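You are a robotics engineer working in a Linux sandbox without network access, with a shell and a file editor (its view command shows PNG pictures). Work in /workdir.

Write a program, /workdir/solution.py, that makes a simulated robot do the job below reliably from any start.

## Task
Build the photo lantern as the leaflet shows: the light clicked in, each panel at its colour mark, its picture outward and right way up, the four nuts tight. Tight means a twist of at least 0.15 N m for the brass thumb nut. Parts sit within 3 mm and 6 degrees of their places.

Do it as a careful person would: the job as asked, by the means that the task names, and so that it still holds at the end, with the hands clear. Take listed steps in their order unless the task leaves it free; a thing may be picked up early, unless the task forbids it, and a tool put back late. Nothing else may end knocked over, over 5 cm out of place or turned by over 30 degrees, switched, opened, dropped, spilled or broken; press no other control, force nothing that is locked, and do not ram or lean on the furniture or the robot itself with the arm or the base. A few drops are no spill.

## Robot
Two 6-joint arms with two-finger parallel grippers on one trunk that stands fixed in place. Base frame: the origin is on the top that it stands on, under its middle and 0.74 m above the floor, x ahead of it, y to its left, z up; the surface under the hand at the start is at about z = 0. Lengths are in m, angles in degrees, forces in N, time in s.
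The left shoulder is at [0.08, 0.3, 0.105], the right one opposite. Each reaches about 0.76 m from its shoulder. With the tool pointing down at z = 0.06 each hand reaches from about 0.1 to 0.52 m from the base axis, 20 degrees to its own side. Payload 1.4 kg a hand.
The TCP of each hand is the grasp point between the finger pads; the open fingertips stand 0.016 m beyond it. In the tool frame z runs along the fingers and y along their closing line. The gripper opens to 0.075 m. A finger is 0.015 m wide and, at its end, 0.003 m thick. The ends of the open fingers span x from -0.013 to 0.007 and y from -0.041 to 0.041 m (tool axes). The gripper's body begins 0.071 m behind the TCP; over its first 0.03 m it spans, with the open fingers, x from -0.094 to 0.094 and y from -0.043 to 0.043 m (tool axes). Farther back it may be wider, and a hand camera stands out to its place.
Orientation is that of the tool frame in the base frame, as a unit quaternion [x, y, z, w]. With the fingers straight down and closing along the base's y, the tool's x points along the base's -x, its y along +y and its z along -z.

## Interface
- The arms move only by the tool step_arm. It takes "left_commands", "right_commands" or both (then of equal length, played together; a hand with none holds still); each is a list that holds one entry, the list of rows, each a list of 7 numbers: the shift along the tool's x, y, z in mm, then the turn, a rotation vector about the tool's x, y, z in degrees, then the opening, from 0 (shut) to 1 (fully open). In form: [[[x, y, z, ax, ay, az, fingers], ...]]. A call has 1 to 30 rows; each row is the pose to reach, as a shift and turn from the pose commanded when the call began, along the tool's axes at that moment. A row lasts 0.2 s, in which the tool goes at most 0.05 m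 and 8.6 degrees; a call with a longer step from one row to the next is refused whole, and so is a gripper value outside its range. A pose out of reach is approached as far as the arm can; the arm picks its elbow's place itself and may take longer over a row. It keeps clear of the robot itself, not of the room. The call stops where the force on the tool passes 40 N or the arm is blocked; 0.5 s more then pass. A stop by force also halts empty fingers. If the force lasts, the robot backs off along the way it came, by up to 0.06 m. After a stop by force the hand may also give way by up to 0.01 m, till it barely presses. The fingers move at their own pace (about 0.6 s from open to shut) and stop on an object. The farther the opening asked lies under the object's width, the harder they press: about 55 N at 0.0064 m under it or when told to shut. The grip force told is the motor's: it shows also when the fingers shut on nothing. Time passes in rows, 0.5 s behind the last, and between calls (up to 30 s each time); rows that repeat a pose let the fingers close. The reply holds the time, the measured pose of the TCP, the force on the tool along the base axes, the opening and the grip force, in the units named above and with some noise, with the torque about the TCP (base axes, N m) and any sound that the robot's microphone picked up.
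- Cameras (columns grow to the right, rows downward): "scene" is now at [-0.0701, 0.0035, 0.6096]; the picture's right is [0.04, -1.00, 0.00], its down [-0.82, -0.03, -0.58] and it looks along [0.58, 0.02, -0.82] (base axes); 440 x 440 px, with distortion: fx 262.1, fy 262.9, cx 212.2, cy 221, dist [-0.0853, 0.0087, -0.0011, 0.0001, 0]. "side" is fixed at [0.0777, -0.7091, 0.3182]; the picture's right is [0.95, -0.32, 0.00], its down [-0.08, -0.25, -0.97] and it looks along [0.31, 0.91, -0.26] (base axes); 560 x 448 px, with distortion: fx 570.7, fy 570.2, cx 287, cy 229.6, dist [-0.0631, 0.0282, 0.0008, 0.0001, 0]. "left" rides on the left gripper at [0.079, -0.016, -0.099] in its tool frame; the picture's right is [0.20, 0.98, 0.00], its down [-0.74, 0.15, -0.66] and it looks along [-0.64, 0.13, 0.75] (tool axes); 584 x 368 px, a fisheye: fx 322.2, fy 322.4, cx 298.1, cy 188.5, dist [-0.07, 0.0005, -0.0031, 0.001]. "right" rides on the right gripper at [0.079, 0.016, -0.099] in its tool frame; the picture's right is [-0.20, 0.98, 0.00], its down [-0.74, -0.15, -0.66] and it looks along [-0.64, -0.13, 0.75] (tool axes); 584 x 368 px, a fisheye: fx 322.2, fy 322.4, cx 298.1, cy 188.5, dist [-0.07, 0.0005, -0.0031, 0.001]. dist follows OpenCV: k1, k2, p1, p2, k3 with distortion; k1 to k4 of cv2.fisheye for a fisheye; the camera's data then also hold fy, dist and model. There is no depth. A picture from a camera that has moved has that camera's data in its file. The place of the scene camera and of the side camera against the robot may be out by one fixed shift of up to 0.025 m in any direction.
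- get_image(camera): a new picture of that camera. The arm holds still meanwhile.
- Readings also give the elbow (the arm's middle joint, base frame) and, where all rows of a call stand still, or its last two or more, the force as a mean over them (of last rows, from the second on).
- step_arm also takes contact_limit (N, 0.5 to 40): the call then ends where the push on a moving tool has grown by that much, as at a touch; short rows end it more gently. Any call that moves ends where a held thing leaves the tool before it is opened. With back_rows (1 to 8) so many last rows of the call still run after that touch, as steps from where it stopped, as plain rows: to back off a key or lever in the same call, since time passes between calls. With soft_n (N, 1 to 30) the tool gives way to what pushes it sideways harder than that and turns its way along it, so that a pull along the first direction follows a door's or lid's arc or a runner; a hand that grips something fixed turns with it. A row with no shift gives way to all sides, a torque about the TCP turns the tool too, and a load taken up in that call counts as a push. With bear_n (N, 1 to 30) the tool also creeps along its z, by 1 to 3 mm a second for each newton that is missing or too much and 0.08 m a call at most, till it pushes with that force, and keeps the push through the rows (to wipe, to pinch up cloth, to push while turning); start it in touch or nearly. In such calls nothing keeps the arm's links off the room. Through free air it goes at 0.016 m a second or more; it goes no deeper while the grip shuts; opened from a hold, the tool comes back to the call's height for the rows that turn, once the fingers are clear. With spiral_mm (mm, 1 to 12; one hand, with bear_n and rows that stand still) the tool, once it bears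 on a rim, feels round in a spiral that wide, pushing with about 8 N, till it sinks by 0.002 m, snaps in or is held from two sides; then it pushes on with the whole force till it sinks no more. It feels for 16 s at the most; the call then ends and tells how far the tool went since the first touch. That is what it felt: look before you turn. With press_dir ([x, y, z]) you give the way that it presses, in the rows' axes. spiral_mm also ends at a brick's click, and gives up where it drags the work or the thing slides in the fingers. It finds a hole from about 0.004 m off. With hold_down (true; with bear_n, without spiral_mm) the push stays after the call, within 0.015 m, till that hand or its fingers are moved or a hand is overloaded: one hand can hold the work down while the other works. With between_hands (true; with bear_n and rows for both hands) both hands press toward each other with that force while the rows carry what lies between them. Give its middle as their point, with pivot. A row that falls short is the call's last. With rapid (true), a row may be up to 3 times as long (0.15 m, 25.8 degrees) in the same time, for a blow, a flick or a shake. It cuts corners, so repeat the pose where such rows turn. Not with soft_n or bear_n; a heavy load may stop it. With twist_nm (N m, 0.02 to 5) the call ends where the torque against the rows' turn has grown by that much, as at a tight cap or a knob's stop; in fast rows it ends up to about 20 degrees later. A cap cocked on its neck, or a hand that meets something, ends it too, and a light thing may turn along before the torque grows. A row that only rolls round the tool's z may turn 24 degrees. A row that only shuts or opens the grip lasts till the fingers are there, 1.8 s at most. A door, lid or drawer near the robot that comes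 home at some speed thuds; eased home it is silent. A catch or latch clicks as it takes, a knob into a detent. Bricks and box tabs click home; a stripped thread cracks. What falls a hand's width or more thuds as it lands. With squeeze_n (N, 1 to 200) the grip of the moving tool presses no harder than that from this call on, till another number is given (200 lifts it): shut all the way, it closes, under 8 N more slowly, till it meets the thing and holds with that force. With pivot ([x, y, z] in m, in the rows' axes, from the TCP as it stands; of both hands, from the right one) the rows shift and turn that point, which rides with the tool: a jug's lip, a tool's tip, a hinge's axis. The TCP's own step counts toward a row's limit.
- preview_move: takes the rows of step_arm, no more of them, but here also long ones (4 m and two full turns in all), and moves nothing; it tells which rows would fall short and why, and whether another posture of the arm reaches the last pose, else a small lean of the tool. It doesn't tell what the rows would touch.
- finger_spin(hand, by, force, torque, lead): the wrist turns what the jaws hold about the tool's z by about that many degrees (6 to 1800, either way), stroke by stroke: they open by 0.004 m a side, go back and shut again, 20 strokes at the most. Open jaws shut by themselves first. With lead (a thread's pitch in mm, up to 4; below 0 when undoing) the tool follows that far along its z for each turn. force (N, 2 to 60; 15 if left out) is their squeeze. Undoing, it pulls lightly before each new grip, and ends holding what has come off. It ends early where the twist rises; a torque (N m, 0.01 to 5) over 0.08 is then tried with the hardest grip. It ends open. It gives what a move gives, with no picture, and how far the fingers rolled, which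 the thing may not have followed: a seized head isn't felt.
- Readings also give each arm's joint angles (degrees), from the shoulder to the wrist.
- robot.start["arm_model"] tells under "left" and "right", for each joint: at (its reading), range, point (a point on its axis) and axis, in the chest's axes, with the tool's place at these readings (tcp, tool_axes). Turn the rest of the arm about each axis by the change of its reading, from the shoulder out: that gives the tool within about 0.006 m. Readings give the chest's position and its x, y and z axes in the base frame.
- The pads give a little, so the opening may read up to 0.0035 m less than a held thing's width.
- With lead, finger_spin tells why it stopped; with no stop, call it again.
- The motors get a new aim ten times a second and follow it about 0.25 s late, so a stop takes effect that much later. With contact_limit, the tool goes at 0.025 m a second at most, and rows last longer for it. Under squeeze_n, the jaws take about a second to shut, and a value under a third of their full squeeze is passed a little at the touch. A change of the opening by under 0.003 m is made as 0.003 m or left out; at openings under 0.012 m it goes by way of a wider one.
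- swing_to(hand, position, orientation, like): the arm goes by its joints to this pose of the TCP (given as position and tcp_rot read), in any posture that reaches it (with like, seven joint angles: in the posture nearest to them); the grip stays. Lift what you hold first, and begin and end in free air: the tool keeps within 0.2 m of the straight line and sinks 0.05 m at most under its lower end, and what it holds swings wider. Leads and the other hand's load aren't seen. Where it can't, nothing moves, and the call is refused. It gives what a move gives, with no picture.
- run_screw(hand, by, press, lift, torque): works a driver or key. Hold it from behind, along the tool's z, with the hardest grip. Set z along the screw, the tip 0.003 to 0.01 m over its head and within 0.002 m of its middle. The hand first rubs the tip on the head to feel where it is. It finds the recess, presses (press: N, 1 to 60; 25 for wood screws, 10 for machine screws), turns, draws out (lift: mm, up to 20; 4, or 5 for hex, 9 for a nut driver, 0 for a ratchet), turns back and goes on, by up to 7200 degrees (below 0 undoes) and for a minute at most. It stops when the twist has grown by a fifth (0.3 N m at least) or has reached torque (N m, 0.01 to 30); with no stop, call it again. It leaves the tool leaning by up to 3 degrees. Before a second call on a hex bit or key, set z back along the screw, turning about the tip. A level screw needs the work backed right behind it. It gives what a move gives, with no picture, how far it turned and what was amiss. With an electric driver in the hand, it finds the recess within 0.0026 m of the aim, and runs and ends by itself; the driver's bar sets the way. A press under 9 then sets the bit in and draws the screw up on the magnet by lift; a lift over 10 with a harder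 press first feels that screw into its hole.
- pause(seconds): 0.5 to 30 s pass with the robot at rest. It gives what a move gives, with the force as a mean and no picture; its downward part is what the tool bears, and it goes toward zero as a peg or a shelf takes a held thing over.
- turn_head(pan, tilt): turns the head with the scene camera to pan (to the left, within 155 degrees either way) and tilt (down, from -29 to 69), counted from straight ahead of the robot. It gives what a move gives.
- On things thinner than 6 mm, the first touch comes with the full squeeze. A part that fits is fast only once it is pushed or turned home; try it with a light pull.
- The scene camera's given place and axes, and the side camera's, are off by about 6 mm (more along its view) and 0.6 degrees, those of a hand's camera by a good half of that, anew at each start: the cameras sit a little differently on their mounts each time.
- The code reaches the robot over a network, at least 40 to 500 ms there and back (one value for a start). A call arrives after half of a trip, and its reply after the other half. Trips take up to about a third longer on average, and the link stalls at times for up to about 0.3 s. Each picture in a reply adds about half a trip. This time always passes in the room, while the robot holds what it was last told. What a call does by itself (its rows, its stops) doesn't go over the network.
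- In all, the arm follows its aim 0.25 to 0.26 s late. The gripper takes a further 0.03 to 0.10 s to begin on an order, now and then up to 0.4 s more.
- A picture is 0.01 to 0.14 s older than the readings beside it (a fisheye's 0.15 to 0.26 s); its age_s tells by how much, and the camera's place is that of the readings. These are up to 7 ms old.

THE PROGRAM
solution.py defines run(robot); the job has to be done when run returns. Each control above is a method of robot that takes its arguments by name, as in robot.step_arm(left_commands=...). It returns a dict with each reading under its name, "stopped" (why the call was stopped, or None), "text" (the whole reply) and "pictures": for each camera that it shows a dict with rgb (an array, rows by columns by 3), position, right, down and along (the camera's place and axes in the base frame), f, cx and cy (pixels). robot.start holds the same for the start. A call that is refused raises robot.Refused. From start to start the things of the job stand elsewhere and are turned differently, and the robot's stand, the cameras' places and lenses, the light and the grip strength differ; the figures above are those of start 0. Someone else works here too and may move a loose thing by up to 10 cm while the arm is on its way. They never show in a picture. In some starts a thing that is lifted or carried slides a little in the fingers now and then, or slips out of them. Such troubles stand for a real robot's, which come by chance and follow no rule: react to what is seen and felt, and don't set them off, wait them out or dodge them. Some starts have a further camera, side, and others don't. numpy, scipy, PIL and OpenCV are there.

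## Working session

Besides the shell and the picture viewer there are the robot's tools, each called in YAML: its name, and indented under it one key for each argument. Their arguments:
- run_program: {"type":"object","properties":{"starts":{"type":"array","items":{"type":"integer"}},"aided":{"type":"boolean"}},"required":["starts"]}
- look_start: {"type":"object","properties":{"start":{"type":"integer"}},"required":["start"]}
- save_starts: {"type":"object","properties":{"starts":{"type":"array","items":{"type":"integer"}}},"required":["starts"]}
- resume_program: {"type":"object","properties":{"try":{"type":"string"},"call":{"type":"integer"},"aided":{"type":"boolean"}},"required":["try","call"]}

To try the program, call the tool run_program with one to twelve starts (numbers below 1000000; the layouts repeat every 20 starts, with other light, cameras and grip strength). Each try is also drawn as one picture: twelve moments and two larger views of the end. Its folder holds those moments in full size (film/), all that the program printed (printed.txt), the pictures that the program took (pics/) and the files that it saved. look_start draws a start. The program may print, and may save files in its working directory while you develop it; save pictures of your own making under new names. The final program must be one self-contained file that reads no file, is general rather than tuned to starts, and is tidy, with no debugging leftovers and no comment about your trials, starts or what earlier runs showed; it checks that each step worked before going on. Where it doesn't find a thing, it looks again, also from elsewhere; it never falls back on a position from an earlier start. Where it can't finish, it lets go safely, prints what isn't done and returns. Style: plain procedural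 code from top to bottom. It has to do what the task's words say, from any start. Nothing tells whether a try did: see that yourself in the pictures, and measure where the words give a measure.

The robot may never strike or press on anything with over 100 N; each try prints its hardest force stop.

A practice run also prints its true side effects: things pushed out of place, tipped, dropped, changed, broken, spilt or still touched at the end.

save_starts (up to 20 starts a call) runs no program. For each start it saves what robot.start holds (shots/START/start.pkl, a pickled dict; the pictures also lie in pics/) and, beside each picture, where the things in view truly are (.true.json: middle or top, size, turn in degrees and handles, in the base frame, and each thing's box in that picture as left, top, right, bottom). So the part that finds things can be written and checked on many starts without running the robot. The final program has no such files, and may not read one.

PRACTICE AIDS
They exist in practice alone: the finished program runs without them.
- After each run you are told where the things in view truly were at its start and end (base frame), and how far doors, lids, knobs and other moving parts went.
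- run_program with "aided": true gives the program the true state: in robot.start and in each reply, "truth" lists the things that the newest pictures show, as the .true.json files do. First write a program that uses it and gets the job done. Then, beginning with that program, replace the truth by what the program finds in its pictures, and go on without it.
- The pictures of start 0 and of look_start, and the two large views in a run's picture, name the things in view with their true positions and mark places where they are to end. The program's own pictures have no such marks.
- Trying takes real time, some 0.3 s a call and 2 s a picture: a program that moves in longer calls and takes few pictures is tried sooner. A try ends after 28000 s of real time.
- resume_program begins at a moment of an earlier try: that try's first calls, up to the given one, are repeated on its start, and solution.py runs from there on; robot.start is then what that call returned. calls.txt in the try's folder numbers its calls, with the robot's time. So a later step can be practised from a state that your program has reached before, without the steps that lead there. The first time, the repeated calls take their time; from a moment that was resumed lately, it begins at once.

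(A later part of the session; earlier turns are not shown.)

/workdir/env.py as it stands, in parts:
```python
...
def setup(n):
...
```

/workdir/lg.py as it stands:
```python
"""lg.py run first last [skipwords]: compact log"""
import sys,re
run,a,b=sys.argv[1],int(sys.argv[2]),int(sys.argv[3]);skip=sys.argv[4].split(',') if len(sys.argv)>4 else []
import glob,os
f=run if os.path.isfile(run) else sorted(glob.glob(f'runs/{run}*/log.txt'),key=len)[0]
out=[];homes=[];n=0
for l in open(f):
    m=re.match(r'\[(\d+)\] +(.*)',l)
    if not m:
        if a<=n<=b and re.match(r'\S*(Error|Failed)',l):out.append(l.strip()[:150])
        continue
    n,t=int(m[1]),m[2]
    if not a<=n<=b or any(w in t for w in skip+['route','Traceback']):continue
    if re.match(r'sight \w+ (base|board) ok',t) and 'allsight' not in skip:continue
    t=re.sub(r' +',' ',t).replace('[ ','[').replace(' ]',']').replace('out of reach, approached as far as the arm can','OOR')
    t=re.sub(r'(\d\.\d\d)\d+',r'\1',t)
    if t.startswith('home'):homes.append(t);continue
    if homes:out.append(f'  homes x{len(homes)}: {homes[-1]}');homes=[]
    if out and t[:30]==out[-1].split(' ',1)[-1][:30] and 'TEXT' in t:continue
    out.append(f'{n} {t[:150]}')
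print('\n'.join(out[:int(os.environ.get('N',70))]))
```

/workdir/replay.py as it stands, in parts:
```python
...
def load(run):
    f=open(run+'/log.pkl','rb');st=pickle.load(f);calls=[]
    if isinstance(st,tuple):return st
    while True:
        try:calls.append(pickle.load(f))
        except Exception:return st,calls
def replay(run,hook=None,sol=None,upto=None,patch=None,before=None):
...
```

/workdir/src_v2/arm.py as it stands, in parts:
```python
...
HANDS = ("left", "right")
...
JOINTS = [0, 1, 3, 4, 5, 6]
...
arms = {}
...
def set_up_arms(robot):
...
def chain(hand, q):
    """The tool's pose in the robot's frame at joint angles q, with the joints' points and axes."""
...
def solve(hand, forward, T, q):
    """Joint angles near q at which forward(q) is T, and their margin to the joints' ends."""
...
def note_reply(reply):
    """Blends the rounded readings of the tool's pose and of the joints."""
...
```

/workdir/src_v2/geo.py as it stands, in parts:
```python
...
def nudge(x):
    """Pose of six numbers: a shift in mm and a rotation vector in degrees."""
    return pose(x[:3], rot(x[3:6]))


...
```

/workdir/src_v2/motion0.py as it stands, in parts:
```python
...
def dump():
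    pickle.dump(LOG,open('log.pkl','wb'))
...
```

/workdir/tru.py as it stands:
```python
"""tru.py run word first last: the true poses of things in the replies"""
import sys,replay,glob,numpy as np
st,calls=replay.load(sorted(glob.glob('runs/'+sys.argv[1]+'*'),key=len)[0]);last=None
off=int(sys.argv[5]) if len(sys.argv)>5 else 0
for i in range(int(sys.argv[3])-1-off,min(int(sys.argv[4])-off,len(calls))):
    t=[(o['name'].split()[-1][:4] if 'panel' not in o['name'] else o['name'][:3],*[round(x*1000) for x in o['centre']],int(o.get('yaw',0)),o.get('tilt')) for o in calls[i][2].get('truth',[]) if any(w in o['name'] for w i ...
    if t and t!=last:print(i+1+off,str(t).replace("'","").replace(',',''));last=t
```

```bash
cd /workdir; grep -E "^\[(6[4-9]|7[0-4])\]" runs/019_start6/log.txt | grep -v sight | cut -c1-250; echo; N=30 python3 lg.py 019_start16 28 50 retake,watch,CHECKP,survey,scene | cut -c1-130;  python3 tru.py 019_start16 light 36 50; echo; N=14 python3 lg.py 019_start8 326 340 retake,watch,CHECKP,survey,scene | cut -c1-130; echo;  N=14 python3 lg.py 019_start3 546 562 retake,watch,CHECKP,survey,scene,BAD | cut -c1-130; echo; N=20 python3 lg.py 019_start18 650 673 retake,watch,CHECKP,survey,scene,BAD | cut -c1-130
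```

```text
[64]    home 4 [ 0.05 -0.86] z 1.6
[65]    home 5 [-0.57 -0.38] z 4.1
[66]    depth [-0.48 -0.14 -1.97] [ 0.2 -0.2  0.9]
[69] light [-0.33 -0.47  2.49  0.08  0.2  -0.18]
[71]    on light [ 3.36 -5.34  4.14 -1.26 -0.95 -0.01]
[72]    press 12 [ 2.47 -1.74  0.74 -0.18 -0.65  0.28] [-0.2 -0.2 11.4]
[73]    TEXT ['heard: snap', 'stops so far: 1', 'stopped in row 3 (left hand): the arm was blocked (hand on something outside); the commanded pose is now the measured one']
[74]    took up aim [-0.04  0.03  0.04 -0.7   0.01 -0.08]
[74] FAILED the left arm was stopped: stopped in row 3 (left hand): the arm was blocked (hand on something outside); the commanded pose is now the measured one
[74]    route left [0, 2, 6] -3

30 sight r light ok 0.77 43 z2=1.0 [-2.9 1.7 0.9 0.1 -0. 0.]
30 inspect light [0.77]
30 sight r light ok 0.77 43 z2=1.0 [-2.9 1.7 0.9 0.1 -0. 0.]
30 grip light 1.0 left fingers [0.05 -0.5 -0.87] [-0.51 5.48 20.99]
33 sight l light ok 0.70 43 z2=2.2 [-0.3 -3.9 0.4 -0.1 -0.1 -0.]
33 sight l light ok 0.70 43 z2=0.5 [-0.3 -4. 0.4 -0.2 -0.2 -0.]
37 sight l light ok 0.72 41 z2=0.5 [-0.2 -0.5 0. 0.2 -0.1 0.]
37 sight l light ok 0.74 42 z2=0.5 [-0.2 -0.4 0. 0.3 -0.2 0.]
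37 arrived [-2.81 -1.52 -3.85 0.54 0.41 -0.21]
41 sight l light ok 0.70 40 z2=0.8 [-0.4 -0.8 0.1 0. -0.1 0.]
41 sight l light ok 0.70 40 z2=0.1 [-0.4 -0.7 0.1 0.1 -0.1 -0.]
41 arrived [-0.89 0.58 -2.31 0.47 0.15 0.03]
45 sight l light ok 0.72 41 z2=0.8 [0.5 1. 0.2 0.1 -0.1 0.]
45 sight l light ok 0.70 40 z2=0.2 [0.5 1. 0.2 0.1 -0.1 -0.]
45 arrived [2.48 2.83 1.61 -0.11 -0.05 0.32]
46 FAILED the light wasn't gripped
36 [(ligh 452 -87 23 -112 0)]

328 sight l panel 1 ok 0.88 45 z2=1.5 [0.6 0.3 0.1 0. 0.1 0.]
328 sight l panel 1 ok 0.90 46 z2=0.6 [0.3 1.8 -0.2 0.2 0.1 -0.1]
328 arrived [0.33 0.01 2.35 -0.22 -0.29 0.14]
332 sight l panel 1 ok 0.90 46 z2=0.1 [0.1 0. -0.1 -0. -0.1 -0.]
332 sight l panel 1 ok 0.92 47 z2=0.6 [-0.2 1.4 -0.5 0.1 -0.1 -0.1]
332 arrived [-0.69 -0.01 -5.1 0.18 0.47 -0.16]
337 sight l panel 1 ok 0.84 43 z2=0.4 [-0.2 -0.1 -0.2 -0. 0. -0.]
337 sight l panel 1 ok 0.88 45 z2=0.7 [-0.5 1.2 -0.5 0.2 0.1 -0.1]
337 arrived [-0.04 -1.01 3.39 -0.28 -0.19 -0.05]
338 FAILED the panel 1 wasn't gripped
338 grip panel 1 1.0 left fingers [0.04 -0.67 -0.74] [-0. -6.5 75.94]

547 sight l nut 1 ok 0.95 41 z2=1.0 [0.4 2.6 -0.1 0.1 -0. -0.]
552 sight l nut 1 ok 0.64 27 z2=4.5 [-1.3 0.6 -0.5 -0. 0.1 0.]
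552 sight l nut 1 ok 0.69 29 z2=0.4 [-0.1 2.4 -0. 0.1 0.1 -0.]
552 arrived [-0.63 0.11 -7.41 -0.07 -0.05 -0.]
556 sight l nut 1 ok 0.74 31 z2=0.7 [-0.5 0.3 0.1 0.1 -0. -0.]
556 sight l nut 1 ok 0.71 30 z2=0.1 [-0.6 0.2 0. 0.2 -0.1 0.]
556 arrived [0.19 -1.41 -7.26 0.28 -0.09 -0.29]
560 sight l nut 1 ok 0.71 30 z2=0.2 [0.5 0.6 0.2 -0. 0.1 -0.]
560 sight l nut 1 ok 0.71 30 z2=0.3 [1. 1.1 0.4 0.1 0.2 -0.]
560 arrived [0.8 0.8 -7.3 0.21 -0.05 -0.09]
561 FAILED the nut 1 wasn't gripped

652 sight lr nut 2 ok 0.74 79 z2=0.4 [-0.4 0.7 0.1 -0.1 -0.1 0.]
652 sight lr nut 2 ok 0.78 83 z2=0.4 [-0.4 0.5 0. -0.2 -0.2 0.]
652 PLACED nut 2 0.73 [-0.04 -0.31 -0.04 -0.07 -0.07 0.]
657 sight r nut 3 ok 0.60 34 z2=0.7 [-0.8 0.9 1.2 -0. -0.1 0.]
657 sight r nut 3 ok 0.59 27 z2=1.0 [-1. -0.6 -0.1 -7.4 0.8 4.3]
657 sight r nut 3 ok 0.55 26 z2=1.5 [-1.5 -1.9 1.9 1.9 2.7 -1.1]
657 sight r nut 3 ok 0.50 24 z2=4.1 [-1.8 -0.4 -0.5 15. 2.5 -8.4]
657 inspect nut 3 [0.6 0. 0. 0. 0. 0. 0. 0. 0. 0. 0. 0. 0. 0. 0. 0. 0. 0. 0. 0.59 0.55 0.5 0. 0. 0. 0.]
657 sight r nut 3 ok 0.60 34 z2=0.7 [-0.8 0.9 1.2 -0. -0.1 0.]
657 grip nut 3 1.0 right fingers [0.4 -0.06 -0.91] [-4.83 0.67 20.04]
659 sight r nut 3 ok 0.51 28 z2=1.0 [-2. 0.5 1.6 0. -0. 0.]
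659 sight r nut 3 ok 0.53 29 z2=1.1 [-2.3 0.5 1.8 0.1 -0.2 0.]
664 FAILED the nut 3 wasn't gripped
669 sight r nut 3 ok 0.53 32 z2=3.4 [1.7 1.6 0.8 -12.7 -0.1 9.7]
669 sight r nut 3 ok 0.57 35 z2=1.1 [1.3 0.9 0.8 6.3 -0.1 -4.9]
669 sight r nut 3 ok 0.52 25 z2=1.8 [0.8 -1.5 2.7 9.2 -0.9 -5.5]
669 inspect nut 3 [0. 0. 0. 0. 0. 0. 0. 0. 0. 0. 0. 0. 0. 0. 0.53 0.57 0. 0. 0. 0. 0. 0.52 0. 0. 0. 0.]
669 sight r nut 3 ok 0.57 35 z2=1.1 [1.3 0.9 0.8 6.3 -0.1 -4.9]
669 grip nut 3 0.95 right fingers [0.62 0.25 -0.74] [-9.13 0. 10.81]
672 FAILED the nut 3 wasn't where it had been
```

```bash
cd /workdir; export OMP_NUM_THREADS=1; cat > t35.py <<'E'
from env import *
import replay,glob
res={}
for run in sorted(glob.glob('runs/019_*'))+sorted(glob.glob('runs/017_*')):
    st,calls=replay.load(run)
    class R: start=st
    set_up_arms(R);aim={h:arms[h]['at'].copy() for h in HANDS};rows_out=[]
    for n,(k,kw,r) in enumerate(calls):
        if k=='swing_to':
            h=kw['hand'];aim[h]=np.array(kw['like'])[JOINTS];note_reply(r)
        if k!='step_arm':continue
        h='left' if 'left_commands' in kw else 'right';rows=np.array(kw[h+'_commands'][0])
        T0=chain(h,aim[h])[0];q0=arms[h]['q'].copy();A=[aim[h]]
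        for row in rows:A.append(solve(h,lambda q:chain(h,q)[0],T0@nudge(row),A[-1])[0])
        aim[h]=A[-1];note_reply(r)
        rows_out.append((n+1,h,np.array(A),q0,arms[h]['q'].copy(),rows[-1,6],r[h+'_contact_force'],r['time']))
    res[run]=rows_out
pickle.dump(res,open('/tmp/lag.pkl','wb'))
E
time python3 t35.py; cat > t36.py <<'E'
from env import *
res=pickle.load(open('/tmp/lag.pkl','rb'));setup(0)
for run,R in res.items():
  if len(R)<250:continue
  for h in HANDS:
    out=[]
    for j in range(6):
        X=[];Y=[]
        for n,hh,A,q0,q,jaw,F,t in R:
            if hh!=h or jaw<.5:continue
            d=A[-1,j]-A[max(len(A)-5,0),j]
            if abs(d)<2 or (np.diff(A[-5:,j])*d<-1e-2).any():continue
            X.append([np.sign(d),1]);Y.append(A[-1,j]-q[j])
        X=np.array(X);Y=np.array(Y);c=np.linalg.lstsq(X,Y,rcond=None)[0];out.append('%.2f%+.2f~%.2f'%(c[0],c[1],np.std(Y-X@c)))
    print(run[9:].ljust(8),h[0],*out)
E
python3 t36.py
```

```text
start1   l 0.28-0.06~0.28 0.28+0.12~0.36 0.16+0.12~0.38 0.21-0.07~0.27 0.25-0.07~0.15 0.23-0.01~0.25
start1   r 0.17-0.04~0.28 0.33-0.03~0.25 0.29-0.07~0.42 0.08-0.13~0.34 0.26-0.01~0.16 0.16+0.05~0.29
start10  l 0.19+0.02~0.20 0.36+0.00~0.21 0.36-0.19~0.30 0.33+0.04~0.30 0.29-0.05~0.13 0.17+0.09~0.18
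start10  r 0.18-0.02~0.19 0.27-0.01~0.17 0.25+0.03~0.23 0.21-0.02~0.19 0.28-0.02~0.13 0.26+0.08~0.20
start16  l 0.21-0.12~0.30 0.11+0.03~0.32 0.32-0.09~0.54 0.36+0.14~0.33 0.34-0.11~0.26 0.32-0.11~0.34
start16  r 0.18-0.08~0.36 0.31+0.14~0.26 0.31-0.08~0.37 0.27-0.03~0.30 0.24+0.00~0.14 0.25-0.02~0.27
start18  l 0.28-0.04~0.20 0.38+0.01~0.23 0.37-0.05~0.19 0.33+0.17~0.26 0.27-0.04~0.22 0.22+0.01~0.22
start18  r 0.15+0.02~0.19 0.30-0.07~0.19 0.30+0.02~0.22 0.26-0.00~0.22 0.25-0.05~0.17 0.20+0.02~0.24
start2   l 0.29-0.07~0.17 0.28+0.03~0.15 0.37-0.03~0.24 0.35+0.12~0.22 0.34-0.01~0.20 0.29+0.05~0.28
start2   r 0.17-0.06~0.16 0.31-0.04~0.17 0.38-0.03~0.21 0.30-0.04~0.27 0.29-0.12~0.15 0.29-0.07~0.22
start3   l 0.15-0.19~0.19 0.36+0.06~0.20 0.36-0.03~0.29 0.21-0.08~0.27 0.28-0.10~0.14 0.21-0.13~0.24
start3   r 0.07+0.05~0.27 0.31-0.05~0.20 0.35+0.01~0.28 0.18-0.08~0.19 0.30+0.03~0.12 0.27+0.11~0.31
start5   l 0.16-0.04~0.12 0.37-0.04~0.24 0.33-0.12~0.35 0.35+0.06~0.23 0.22-0.07~0.12 0.28-0.04~0.13
start5   r 0.19-0.02~0.16 0.24+0.03~0.32 0.37-0.10~0.35 0.28-0.04~0.33 0.28-0.11~0.19 0.23-0.07~0.18
start7   l 0.15-0.10~0.15 0.32-0.01~0.16 0.34+0.05~0.25 0.27-0.05~0.26 0.32-0.05~0.15 0.29+0.00~0.19
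start7   r 0.28-0.00~0.21 0.31-0.02~0.20 0.25+0.04~0.31 0.33-0.14~0.28 0.22+0.05~0.16 0.33+0.07~0.16
start8   l 0.14+0.00~0.11 0.33-0.07~0.21 0.26+0.13~0.26 0.27-0.03~0.23 0.27+0.10~0.13 0.22+0.02~0.19
start8   r 0.17-0.06~0.11 0.25+0.07~0.16 0.34-0.06~0.22 0.26+0.04~0.23 0.42-0.14~0.04 0.31+0.06~0.15
start0   l 0.19-0.01~0.15 0.32+0.10~0.19 0.33-0.17~0.20 0.26+0.07~0.20 0.26+0.00~0.20 0.20+0.10~0.39
start0   r 0.16+0.08~0.16 0.29+0.06~0.18 0.38-0.14~0.16 0.31+0.10~0.23 0.33+0.05~0.21 0.35+0.07~0.31
start15  l 0.18+0.02~0.25 0.26+0.16~0.39 0.36-0.29~0.53 0.27+0.12~0.34 0.27-0.00~0.17 0.30-0.04~0.19
start15  r 0.16-0.02~0.29 0.39-0.04~0.26 0.54+0.01~0.76 0.51-0.06~0.69 0.28+0.00~0.18 0.24+0.04~0.39
start4   l 0.20-0.09~0.14 0.37+0.01~0.21 0.40+0.04~0.33 0.35-0.07~0.26 0.37-0.14~0.18 0.37-0.06~0.24
start4   r 0.31+0.08~0.51 0.28-0.09~0.25 0.47+0.07~0.55 0.36-0.08~0.28 0.37+0.06~0.24 0.37+0.02~0.22
start5   l 0.24-0.05~0.24 0.32+0.13~0.29 0.10+0.00~0.33 0.44+0.18~0.32 0.37-0.14~0.14 0.30-0.17~0.36
start5   r 3.42+3.41~7.53 0.32+0.15~0.27 1.14+0.52~2.29 0.35+0.05~0.30 4.61+4.25~8.07 0.29+0.07~0.28
real	0m36.957s
user	0m34.956s
sys	0m1.826s
```

```bash
cd /workdir && wc -l src/*.py && cat mk.sh && ls runs | tail -30
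```

```text
   187 src/arm.py
    50 src/dbg.py
   246 src/est.py
    27 src/exp1.py
    17 src/exp10.py
    25 src/exp11.py
     3 src/exp12.py
    23 src/exp2.py
    40 src/exp3.py
    22 src/exp4.py
    39 src/exp5.py
    18 src/exp6.py
    22 src/exp7.py
    63 src/exp8.py
    16 src/exp9.py
   130 src/find.py
   302 src/fit.py
   100 src/geo.py
     5 src/head.py
   276 src/hold.py
    54 src/job.py
    75 src/motion0.py
   197 src/nuts.py
   240 src/plan.py
   201 src/seek.py
   176 src/shapes.py
   214 src/steps.py
  2768 total
#!/bin/bash
# mk.sh file... : dev build
cd /workdir/src; cat head.py geo.py fit.py shapes.py arm.py est.py plan.py find.py seek.py hold.py steps.py nuts.py $(ls job.py 2>/dev/null) dbg.py > ../solution.py; cd ..; [ -n "$1" ] && cat "$@" >> solution.py
013_start0
013_start4
014_start0
014_start4
015_start0
016_start0
016_start1
016_start12
016_start15
016_start2
016_start5
017_start0
017_start1
017_start15
017_start2
017_start4
017_start5
018_start3
019_start1
019_start10
019_start13
019_start16
019_start18
019_start2
019_start3
019_start5
019_start6
019_start7
019_start8
019_start9
```

```bash
cd /workdir && cat src/head.py src/geo.py src/arm.py
```

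```text
import numpy as np
import cv2
from scipy.optimize import linear_sum_assignment
from scipy.spatial import ConvexHull
from scipy.spatial.transform import Rotation
# ---------------------------------------------------------------- poses and cameras

def rot(v):
    """Rotation matrix of a rotation vector in degrees."""
    return cv2.Rodrigues(np.radians(np.asarray(v, float)))[0]


def rvec(R):
    """Rotation vector, in degrees, of a rotation matrix or a pose."""
    R = R[:3, :3]
    twice_sine = np.array([R[2, 1] - R[1, 2], R[0, 2] - R[2, 0], R[1, 0] - R[0, 1]])
    size = np.sqrt(twice_sine @ twice_sine)
    if size < 1e-4 and R.trace() < 0:
        return np.degrees(cv2.Rodrigues(R)[0].ravel())
    return twice_sine * np.degrees(np.arctan2(size, R.trace() - 1)) / max(size, 1e-15)


def pose(p=(0, 0, 0), R=None):
    T = np.eye(4)
    T[:3, 3] = p
    if R is not None:
        T[:3, :3] = R[:3, :3]
    return T


def inv(T):
    return pose(-T[:3, :3].T @ T[:3, 3], T[:3, :3].T)


def turn(yaw):
    return rot((0, 0, yaw))


def nudge(x):
    """Pose of six numbers: a shift in mm and a rotation vector in degrees."""
    return pose(x[:3], rot(x[3:6]))


def six(T):
    return np.r_[T[:3, 3], rvec(T)]


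def carry(T, P):
    return np.asarray(P, float) @ T[:3, :3].T + T[:3, 3]


def unit(v):
    return v / (np.linalg.norm(v, axis=-1, keepdims=True) + 1e-12)


def wrap(angle, period=360.0):
    return (angle + period / 2) % period - period / 2


def heading(way):
    return np.degrees(np.arctan2(way[1], way[0]))


def tilt_of(T):
    return np.degrees(np.arccos(np.clip(T[2, 2], -1, 1)))


def stated_pose(pic):
    axes = np.array([pic["right"], pic["down"], pic["along"]], float).T
    return pose(np.array(pic["position"]) * 1000, Rotation.from_matrix(axes).as_matrix())


def project(pic, X):
    """Pixels of points given in the camera's frame."""
    k = pic["dist"]
    if pic["model"] == "fisheye":
        r = np.hypot(X[..., 0], X[..., 1]) + 1e-9
        t = np.minimum(np.arctan2(r, X[..., 2]), 1.5)
        t2 = t * t
        s = t * (1 + t2 * (k[0] + t2 * (k[1] + t2 * (k[2] + t2 * k[3])))) / r
        x, y = X[..., 0] * s, X[..., 1] * s
    else:
        z = np.maximum(X[..., 2], 1e-3)
        a, b = X[..., 0] / z, X[..., 1] / z
        r2 = np.minimum(a * a + b * b, 3.0)
        s = 1 + r2 * (k[0] + r2 * (k[1] + r2 * k[4]))
        x = a * s + 2 * k[2] * a * b + k[3] * (r2 + 2 * a * a)
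        y = b * s + k[2] * (r2 + 2 * b * b) + 2 * k[3] * a * b
    return np.stack([pic["cx"] + pic["f"] * x, pic["cy"] + pic["fy"] * y], -1)


def rays(pic, uv):
    """Unit rays, in the camera's frame, through pixels."""
    K = np.array([[pic["f"], 0, pic["cx"]], [0, pic["fy"], pic["cy"]], [0, 0, 1.0]])
    undistort = cv2.fisheye.undistortPoints if pic["model"] == "fisheye" else cv2.undistortPoints
    flat = undistort(np.array(uv, float).reshape(-1, 1, 2), K, np.array(pic["dist"], float))[:, 0]
    return unit(np.c_[flat, np.ones(len(flat))])


def sample(image, uv):
    """Image values at an array (rows, columns, 2) of pixels."""
    uv = np.clip(uv, -50, 5000).astype(np.float32)
    return cv2.remap(image, uv[..., 0], uv[..., 1], cv2.INTER_LINEAR, borderMode=cv2.BORDER_REPLICATE)


# ---------------------------------------------------------------- the arms

HANDS = ("left", "right")
SIDE_OF = {"left": 1, "right": -1}
JOINTS = [0, 1, 3, 4, 5, 6]
# For each joint: its play and its lag from friction (degrees), the give of its link (degrees per N m)
# and the stiffness of its drive (N m per degree).
BACKLASH = np.array([0.13, 0.02, 0.01, 0.01, 0.06, 0.02])
FRICTION = np.array([0.2, 0.3, 0.2, 0.22, 0.22, 0.22])
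FLEX = np.array([0, 0.06, 0.14, 0.1, 0.54, 0.49])
STIFFNESS = np.array([1.3, 1.3, 1.3, 0.14, 0.14, 0.14])
OPEN = 75.0

arms = {}
link = {}


class Failed(Exception):
    """A step that could not be done."""


def other(hand):
    return "left" if hand == "right" else "right"


def read_pose(reply, hand):
    return pose(np.array(reply[hand + "_position"]) * 1000, Rotation.from_quat(reply[hand + "_tcp_rot"]).as_matrix())


def set_up_arms(robot):
    link["robot"] = robot
    link["heard"] = ""
    start = robot.start
    for hand in HANDS:
        model = start["arm_model"][hand]
        home = pose(read_pose(start, hand)[:3, 3], Rotation.from_matrix(np.array(model["tool_axes"]).T).as_matrix())
        at = np.array(model["at"])[JOINTS]
        arms[hand] = {
            "at": at, "home": home, "limits": np.array(model["range"])[JOINTS],
            "points": (np.array(model["point"])[JOINTS] - model["tcp"]) * 1000 + home[:3, 3],
            "axes": unit(np.array(model["axis"])[JOINTS]),
            "mount": inv(home) @ stated_pose(start["pictures"][hand]), "seen_from": home,
            "q": at.copy(), "aim": at.copy(), "goal": at.copy(), "slack": at.copy(), "sag": np.zeros(6),
            "jaws": OPEN, "gap": start[hand + "_opening"] * 1000}


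def chain(hand, q):
    """The tool's pose in the robot's frame at joint angles q, with the joints' points and axes."""
    arm = arms[hand]
    R, shift, points, axes = np.eye(3), np.zeros(3), [], []
    for point, axis, spin in zip(arm["points"], arm["axes"], arm["axes"] * np.radians(q - arm["at"])[:, None]):
        points.append(R @ point + shift)
        axes.append(R @ axis)
        R = R @ cv2.Rodrigues(spin)[0]
        shift = points[-1] - R @ point
    return pose(shift, R) @ arm["home"], np.array(points), np.array(axes)


def jacobian(hand, q, tip=(0, 0, 0)):
    """Shift of a point of the tool (mm) and its turn (degrees) for each degree of each joint."""
    T, points, axes = chain(hand, q)
    return np.vstack([np.radians(np.cross(axes, carry(T, tip) - points)).T, axes.T])


def difference(T, now):
    return np.r_[T[:3, 3] - now[:3, 3], rvec(T[:3, :3] @ now[:3, :3].T)]


def solve(hand, forward, T, q):
    """Joint angles near q at which forward(q) is T, and their margin to the joints' ends."""
    q = np.array(q, float)
    weight = np.array([1, 1, 1, 3, 3, 3])
    for _ in range(25):
        miss = difference(T, forward(q)) * weight
        if np.abs(miss).max() < 0.01:
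            limits = arms[hand]["limits"]
            return q, np.minimum(q - limits[:, 0], limits[:, 1] - q).min()
        J = jacobian(hand, q) * weight[:, None]
        step = np.linalg.solve(J.T @ J + 1e-3 * np.eye(6), J.T @ miss)
        q += step * min(1, 25 / np.abs(step).max())
    return q, -180.0


def note_joints(hand, q):
    """Takes in joint readings; behind each, the link stays put until its play is used up."""
    arms[hand]["q"] = q
    arms[hand]["slack"] = np.clip(arms[hand]["slack"], q - BACKLASH, q + BACKLASH)


def note_reply(reply):
    """Blends the rounded readings of the tool's pose and of the joints."""
    weight = np.array([14, 14, 14, 28, 28, 28])
    for hand in HANDS:
        q = np.array(reply[hand + "_joint angles"])[JOINTS]
        J = jacobian(hand, q) * weight[:, None]
        miss = difference(read_pose(reply, hand), chain(hand, q)[0]) * weight
        note_joints(hand, q + np.linalg.solve(J.T @ J + 25 ** 2 * np.eye(6), J.T @ miss))
        arms[hand]["gap"] = reply[hand + "_opening"] * 1000
        arms[hand]["force"] = np.array(reply[hand + "_contact_force"])
        arms[hand]["torque"] = np.array(reply[hand + "_ft_torque"])
    link["heard"] += reply["text"]
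    return reply


def take_up_aim(hand):
    """After a stop the commanded pose is unknown, so it is set anew to where the arm is."""
    arm = arms[hand]
    arm["aim"], arm["goal"] = arm["q"].copy(), arm["q"].copy()
    T = chain(hand, arm["aim"])[0]
    try:
        note_reply(link["robot"].swing_to(hand=hand, position=(T[:3, 3] / 1000).tolist(),
                                          orientation=Rotation.from_matrix(T[:3, :3]).as_quat().tolist(),
                                          like=np.insert(arm["aim"], 2, 0).tolist()))
    except link["robot"].Refused:
        arm["aim"] = arm["q"] + arm["sag"]
    log("   took up aim", arm["aim"] - arm["q"])  #DBG


def play(hand, aims, jaws=None, **options):
    """Sends joint aims as rows, with one opening (mm) or one for each row."""
    arm = arms[hand]
    jaws = np.broadcast_to(arm["jaws"] if jaws is None else jaws, len(aims))
    while len(aims):
        back = inv(chain(hand, arm["aim"])[0])
        moves = np.array([six(back @ chain(hand, q)[0]) for q in aims[:30]])
        turns = np.r_[np.linalg.norm(np.diff(moves[:, 3:], axis=0), axis=1), np.inf]
        n = 1 + np.argmax(turns > (25 if options.get("rapid") else 8.5))
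        part, aims, gaps, jaws = aims[:n], aims[n:], jaws[:n], jaws[n:]
        rows = np.c_[moves[:n], np.clip(gaps / OPEN, 0, 1)].tolist()
        try:
            reply = link["robot"].step_arm(**{hand + "_commands": [rows]}, **options)
        except link["robot"].Refused as reason:
            arm["goal"] = arm["aim"] - arm["sag"]
            raise Failed("a move of the %s arm was refused: %s" % (hand, reason))
        held_back = arm["aim"] - arm["q"]
        held_back -= np.clip(held_back, -3 * FRICTION, 3 * FRICTION)
        for q in part[:-1]:
            note_joints(hand, np.clip(arm["q"], q - held_back - FRICTION, q - held_back + FRICTION))
        note_reply(reply)
        arm["aim"], arm["jaws"] = np.array(part[-1]), gaps[-1]
        log_reply(hand, reply)  #DBG
        if reply["stopped"] or "out of reach" in reply["text"]:
            take_up_aim(hand)
            raise Failed("the %s arm was stopped: %s" % (hand, reply["stopped"] or "out of reach"))


def in_rows(hand, start, aims, shift=40.0, spin=7.5):
    """The aims, with others put between them wherever a step is too long for one row."""
    rows, before = [], chain(hand, start)[0]
    for q in aims:
        after = chain(hand, q)[0]
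        step = difference(after, before)
        n = int(max(np.linalg.norm(step[:3]) / shift, np.linalg.norm(step[3:]) / spin)) + 1
        rows += list(np.linspace(start, q, n + 1)[1:])
        start, before = q, after
    return rows


def lead_along(hand, path):
    """Aims that take the joints along a path, leading each by its play and by what friction and load hold it back."""
    arm = arms[hand]
    last = arm["goal"]
    lead = np.clip(arm["aim"] - last - arm["sag"], -FRICTION, FRICTION)
    trail = first_trail = arm["slack"] - arm["q"]
    aims = []
    for q in path:
        lead = np.clip(lead + 2 * (q - last), -FRICTION, FRICTION)
        trail = np.clip(trail - 2 * (q - last), -BACKLASH, BACKLASH)
        arm["goal"], last = q + first_trail - trail, q
        aims.append(np.clip(arm["goal"] + lead + arm["sag"], arm["limits"][:, 0] + 0.3, arm["limits"][:, 1] - 0.3))
    return aims


def follow(hand, path, jaws=None):
    play(hand, in_rows(hand, arms[hand]["aim"], lead_along(hand, path + path[-1:])), jaws)


def learn_sag(hand, gain=0.6):
    """After a move through free air: what the joints still lack is put down to the load."""
    arm = arms[hand]
    arm["sag"] += gain * np.clip(arm["goal"] - arm["q"], -1, 1)


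def set_jaws(hand, gap, **options):
    play(hand, [arms[hand]["aim"]] * 3, gap, **options)
```

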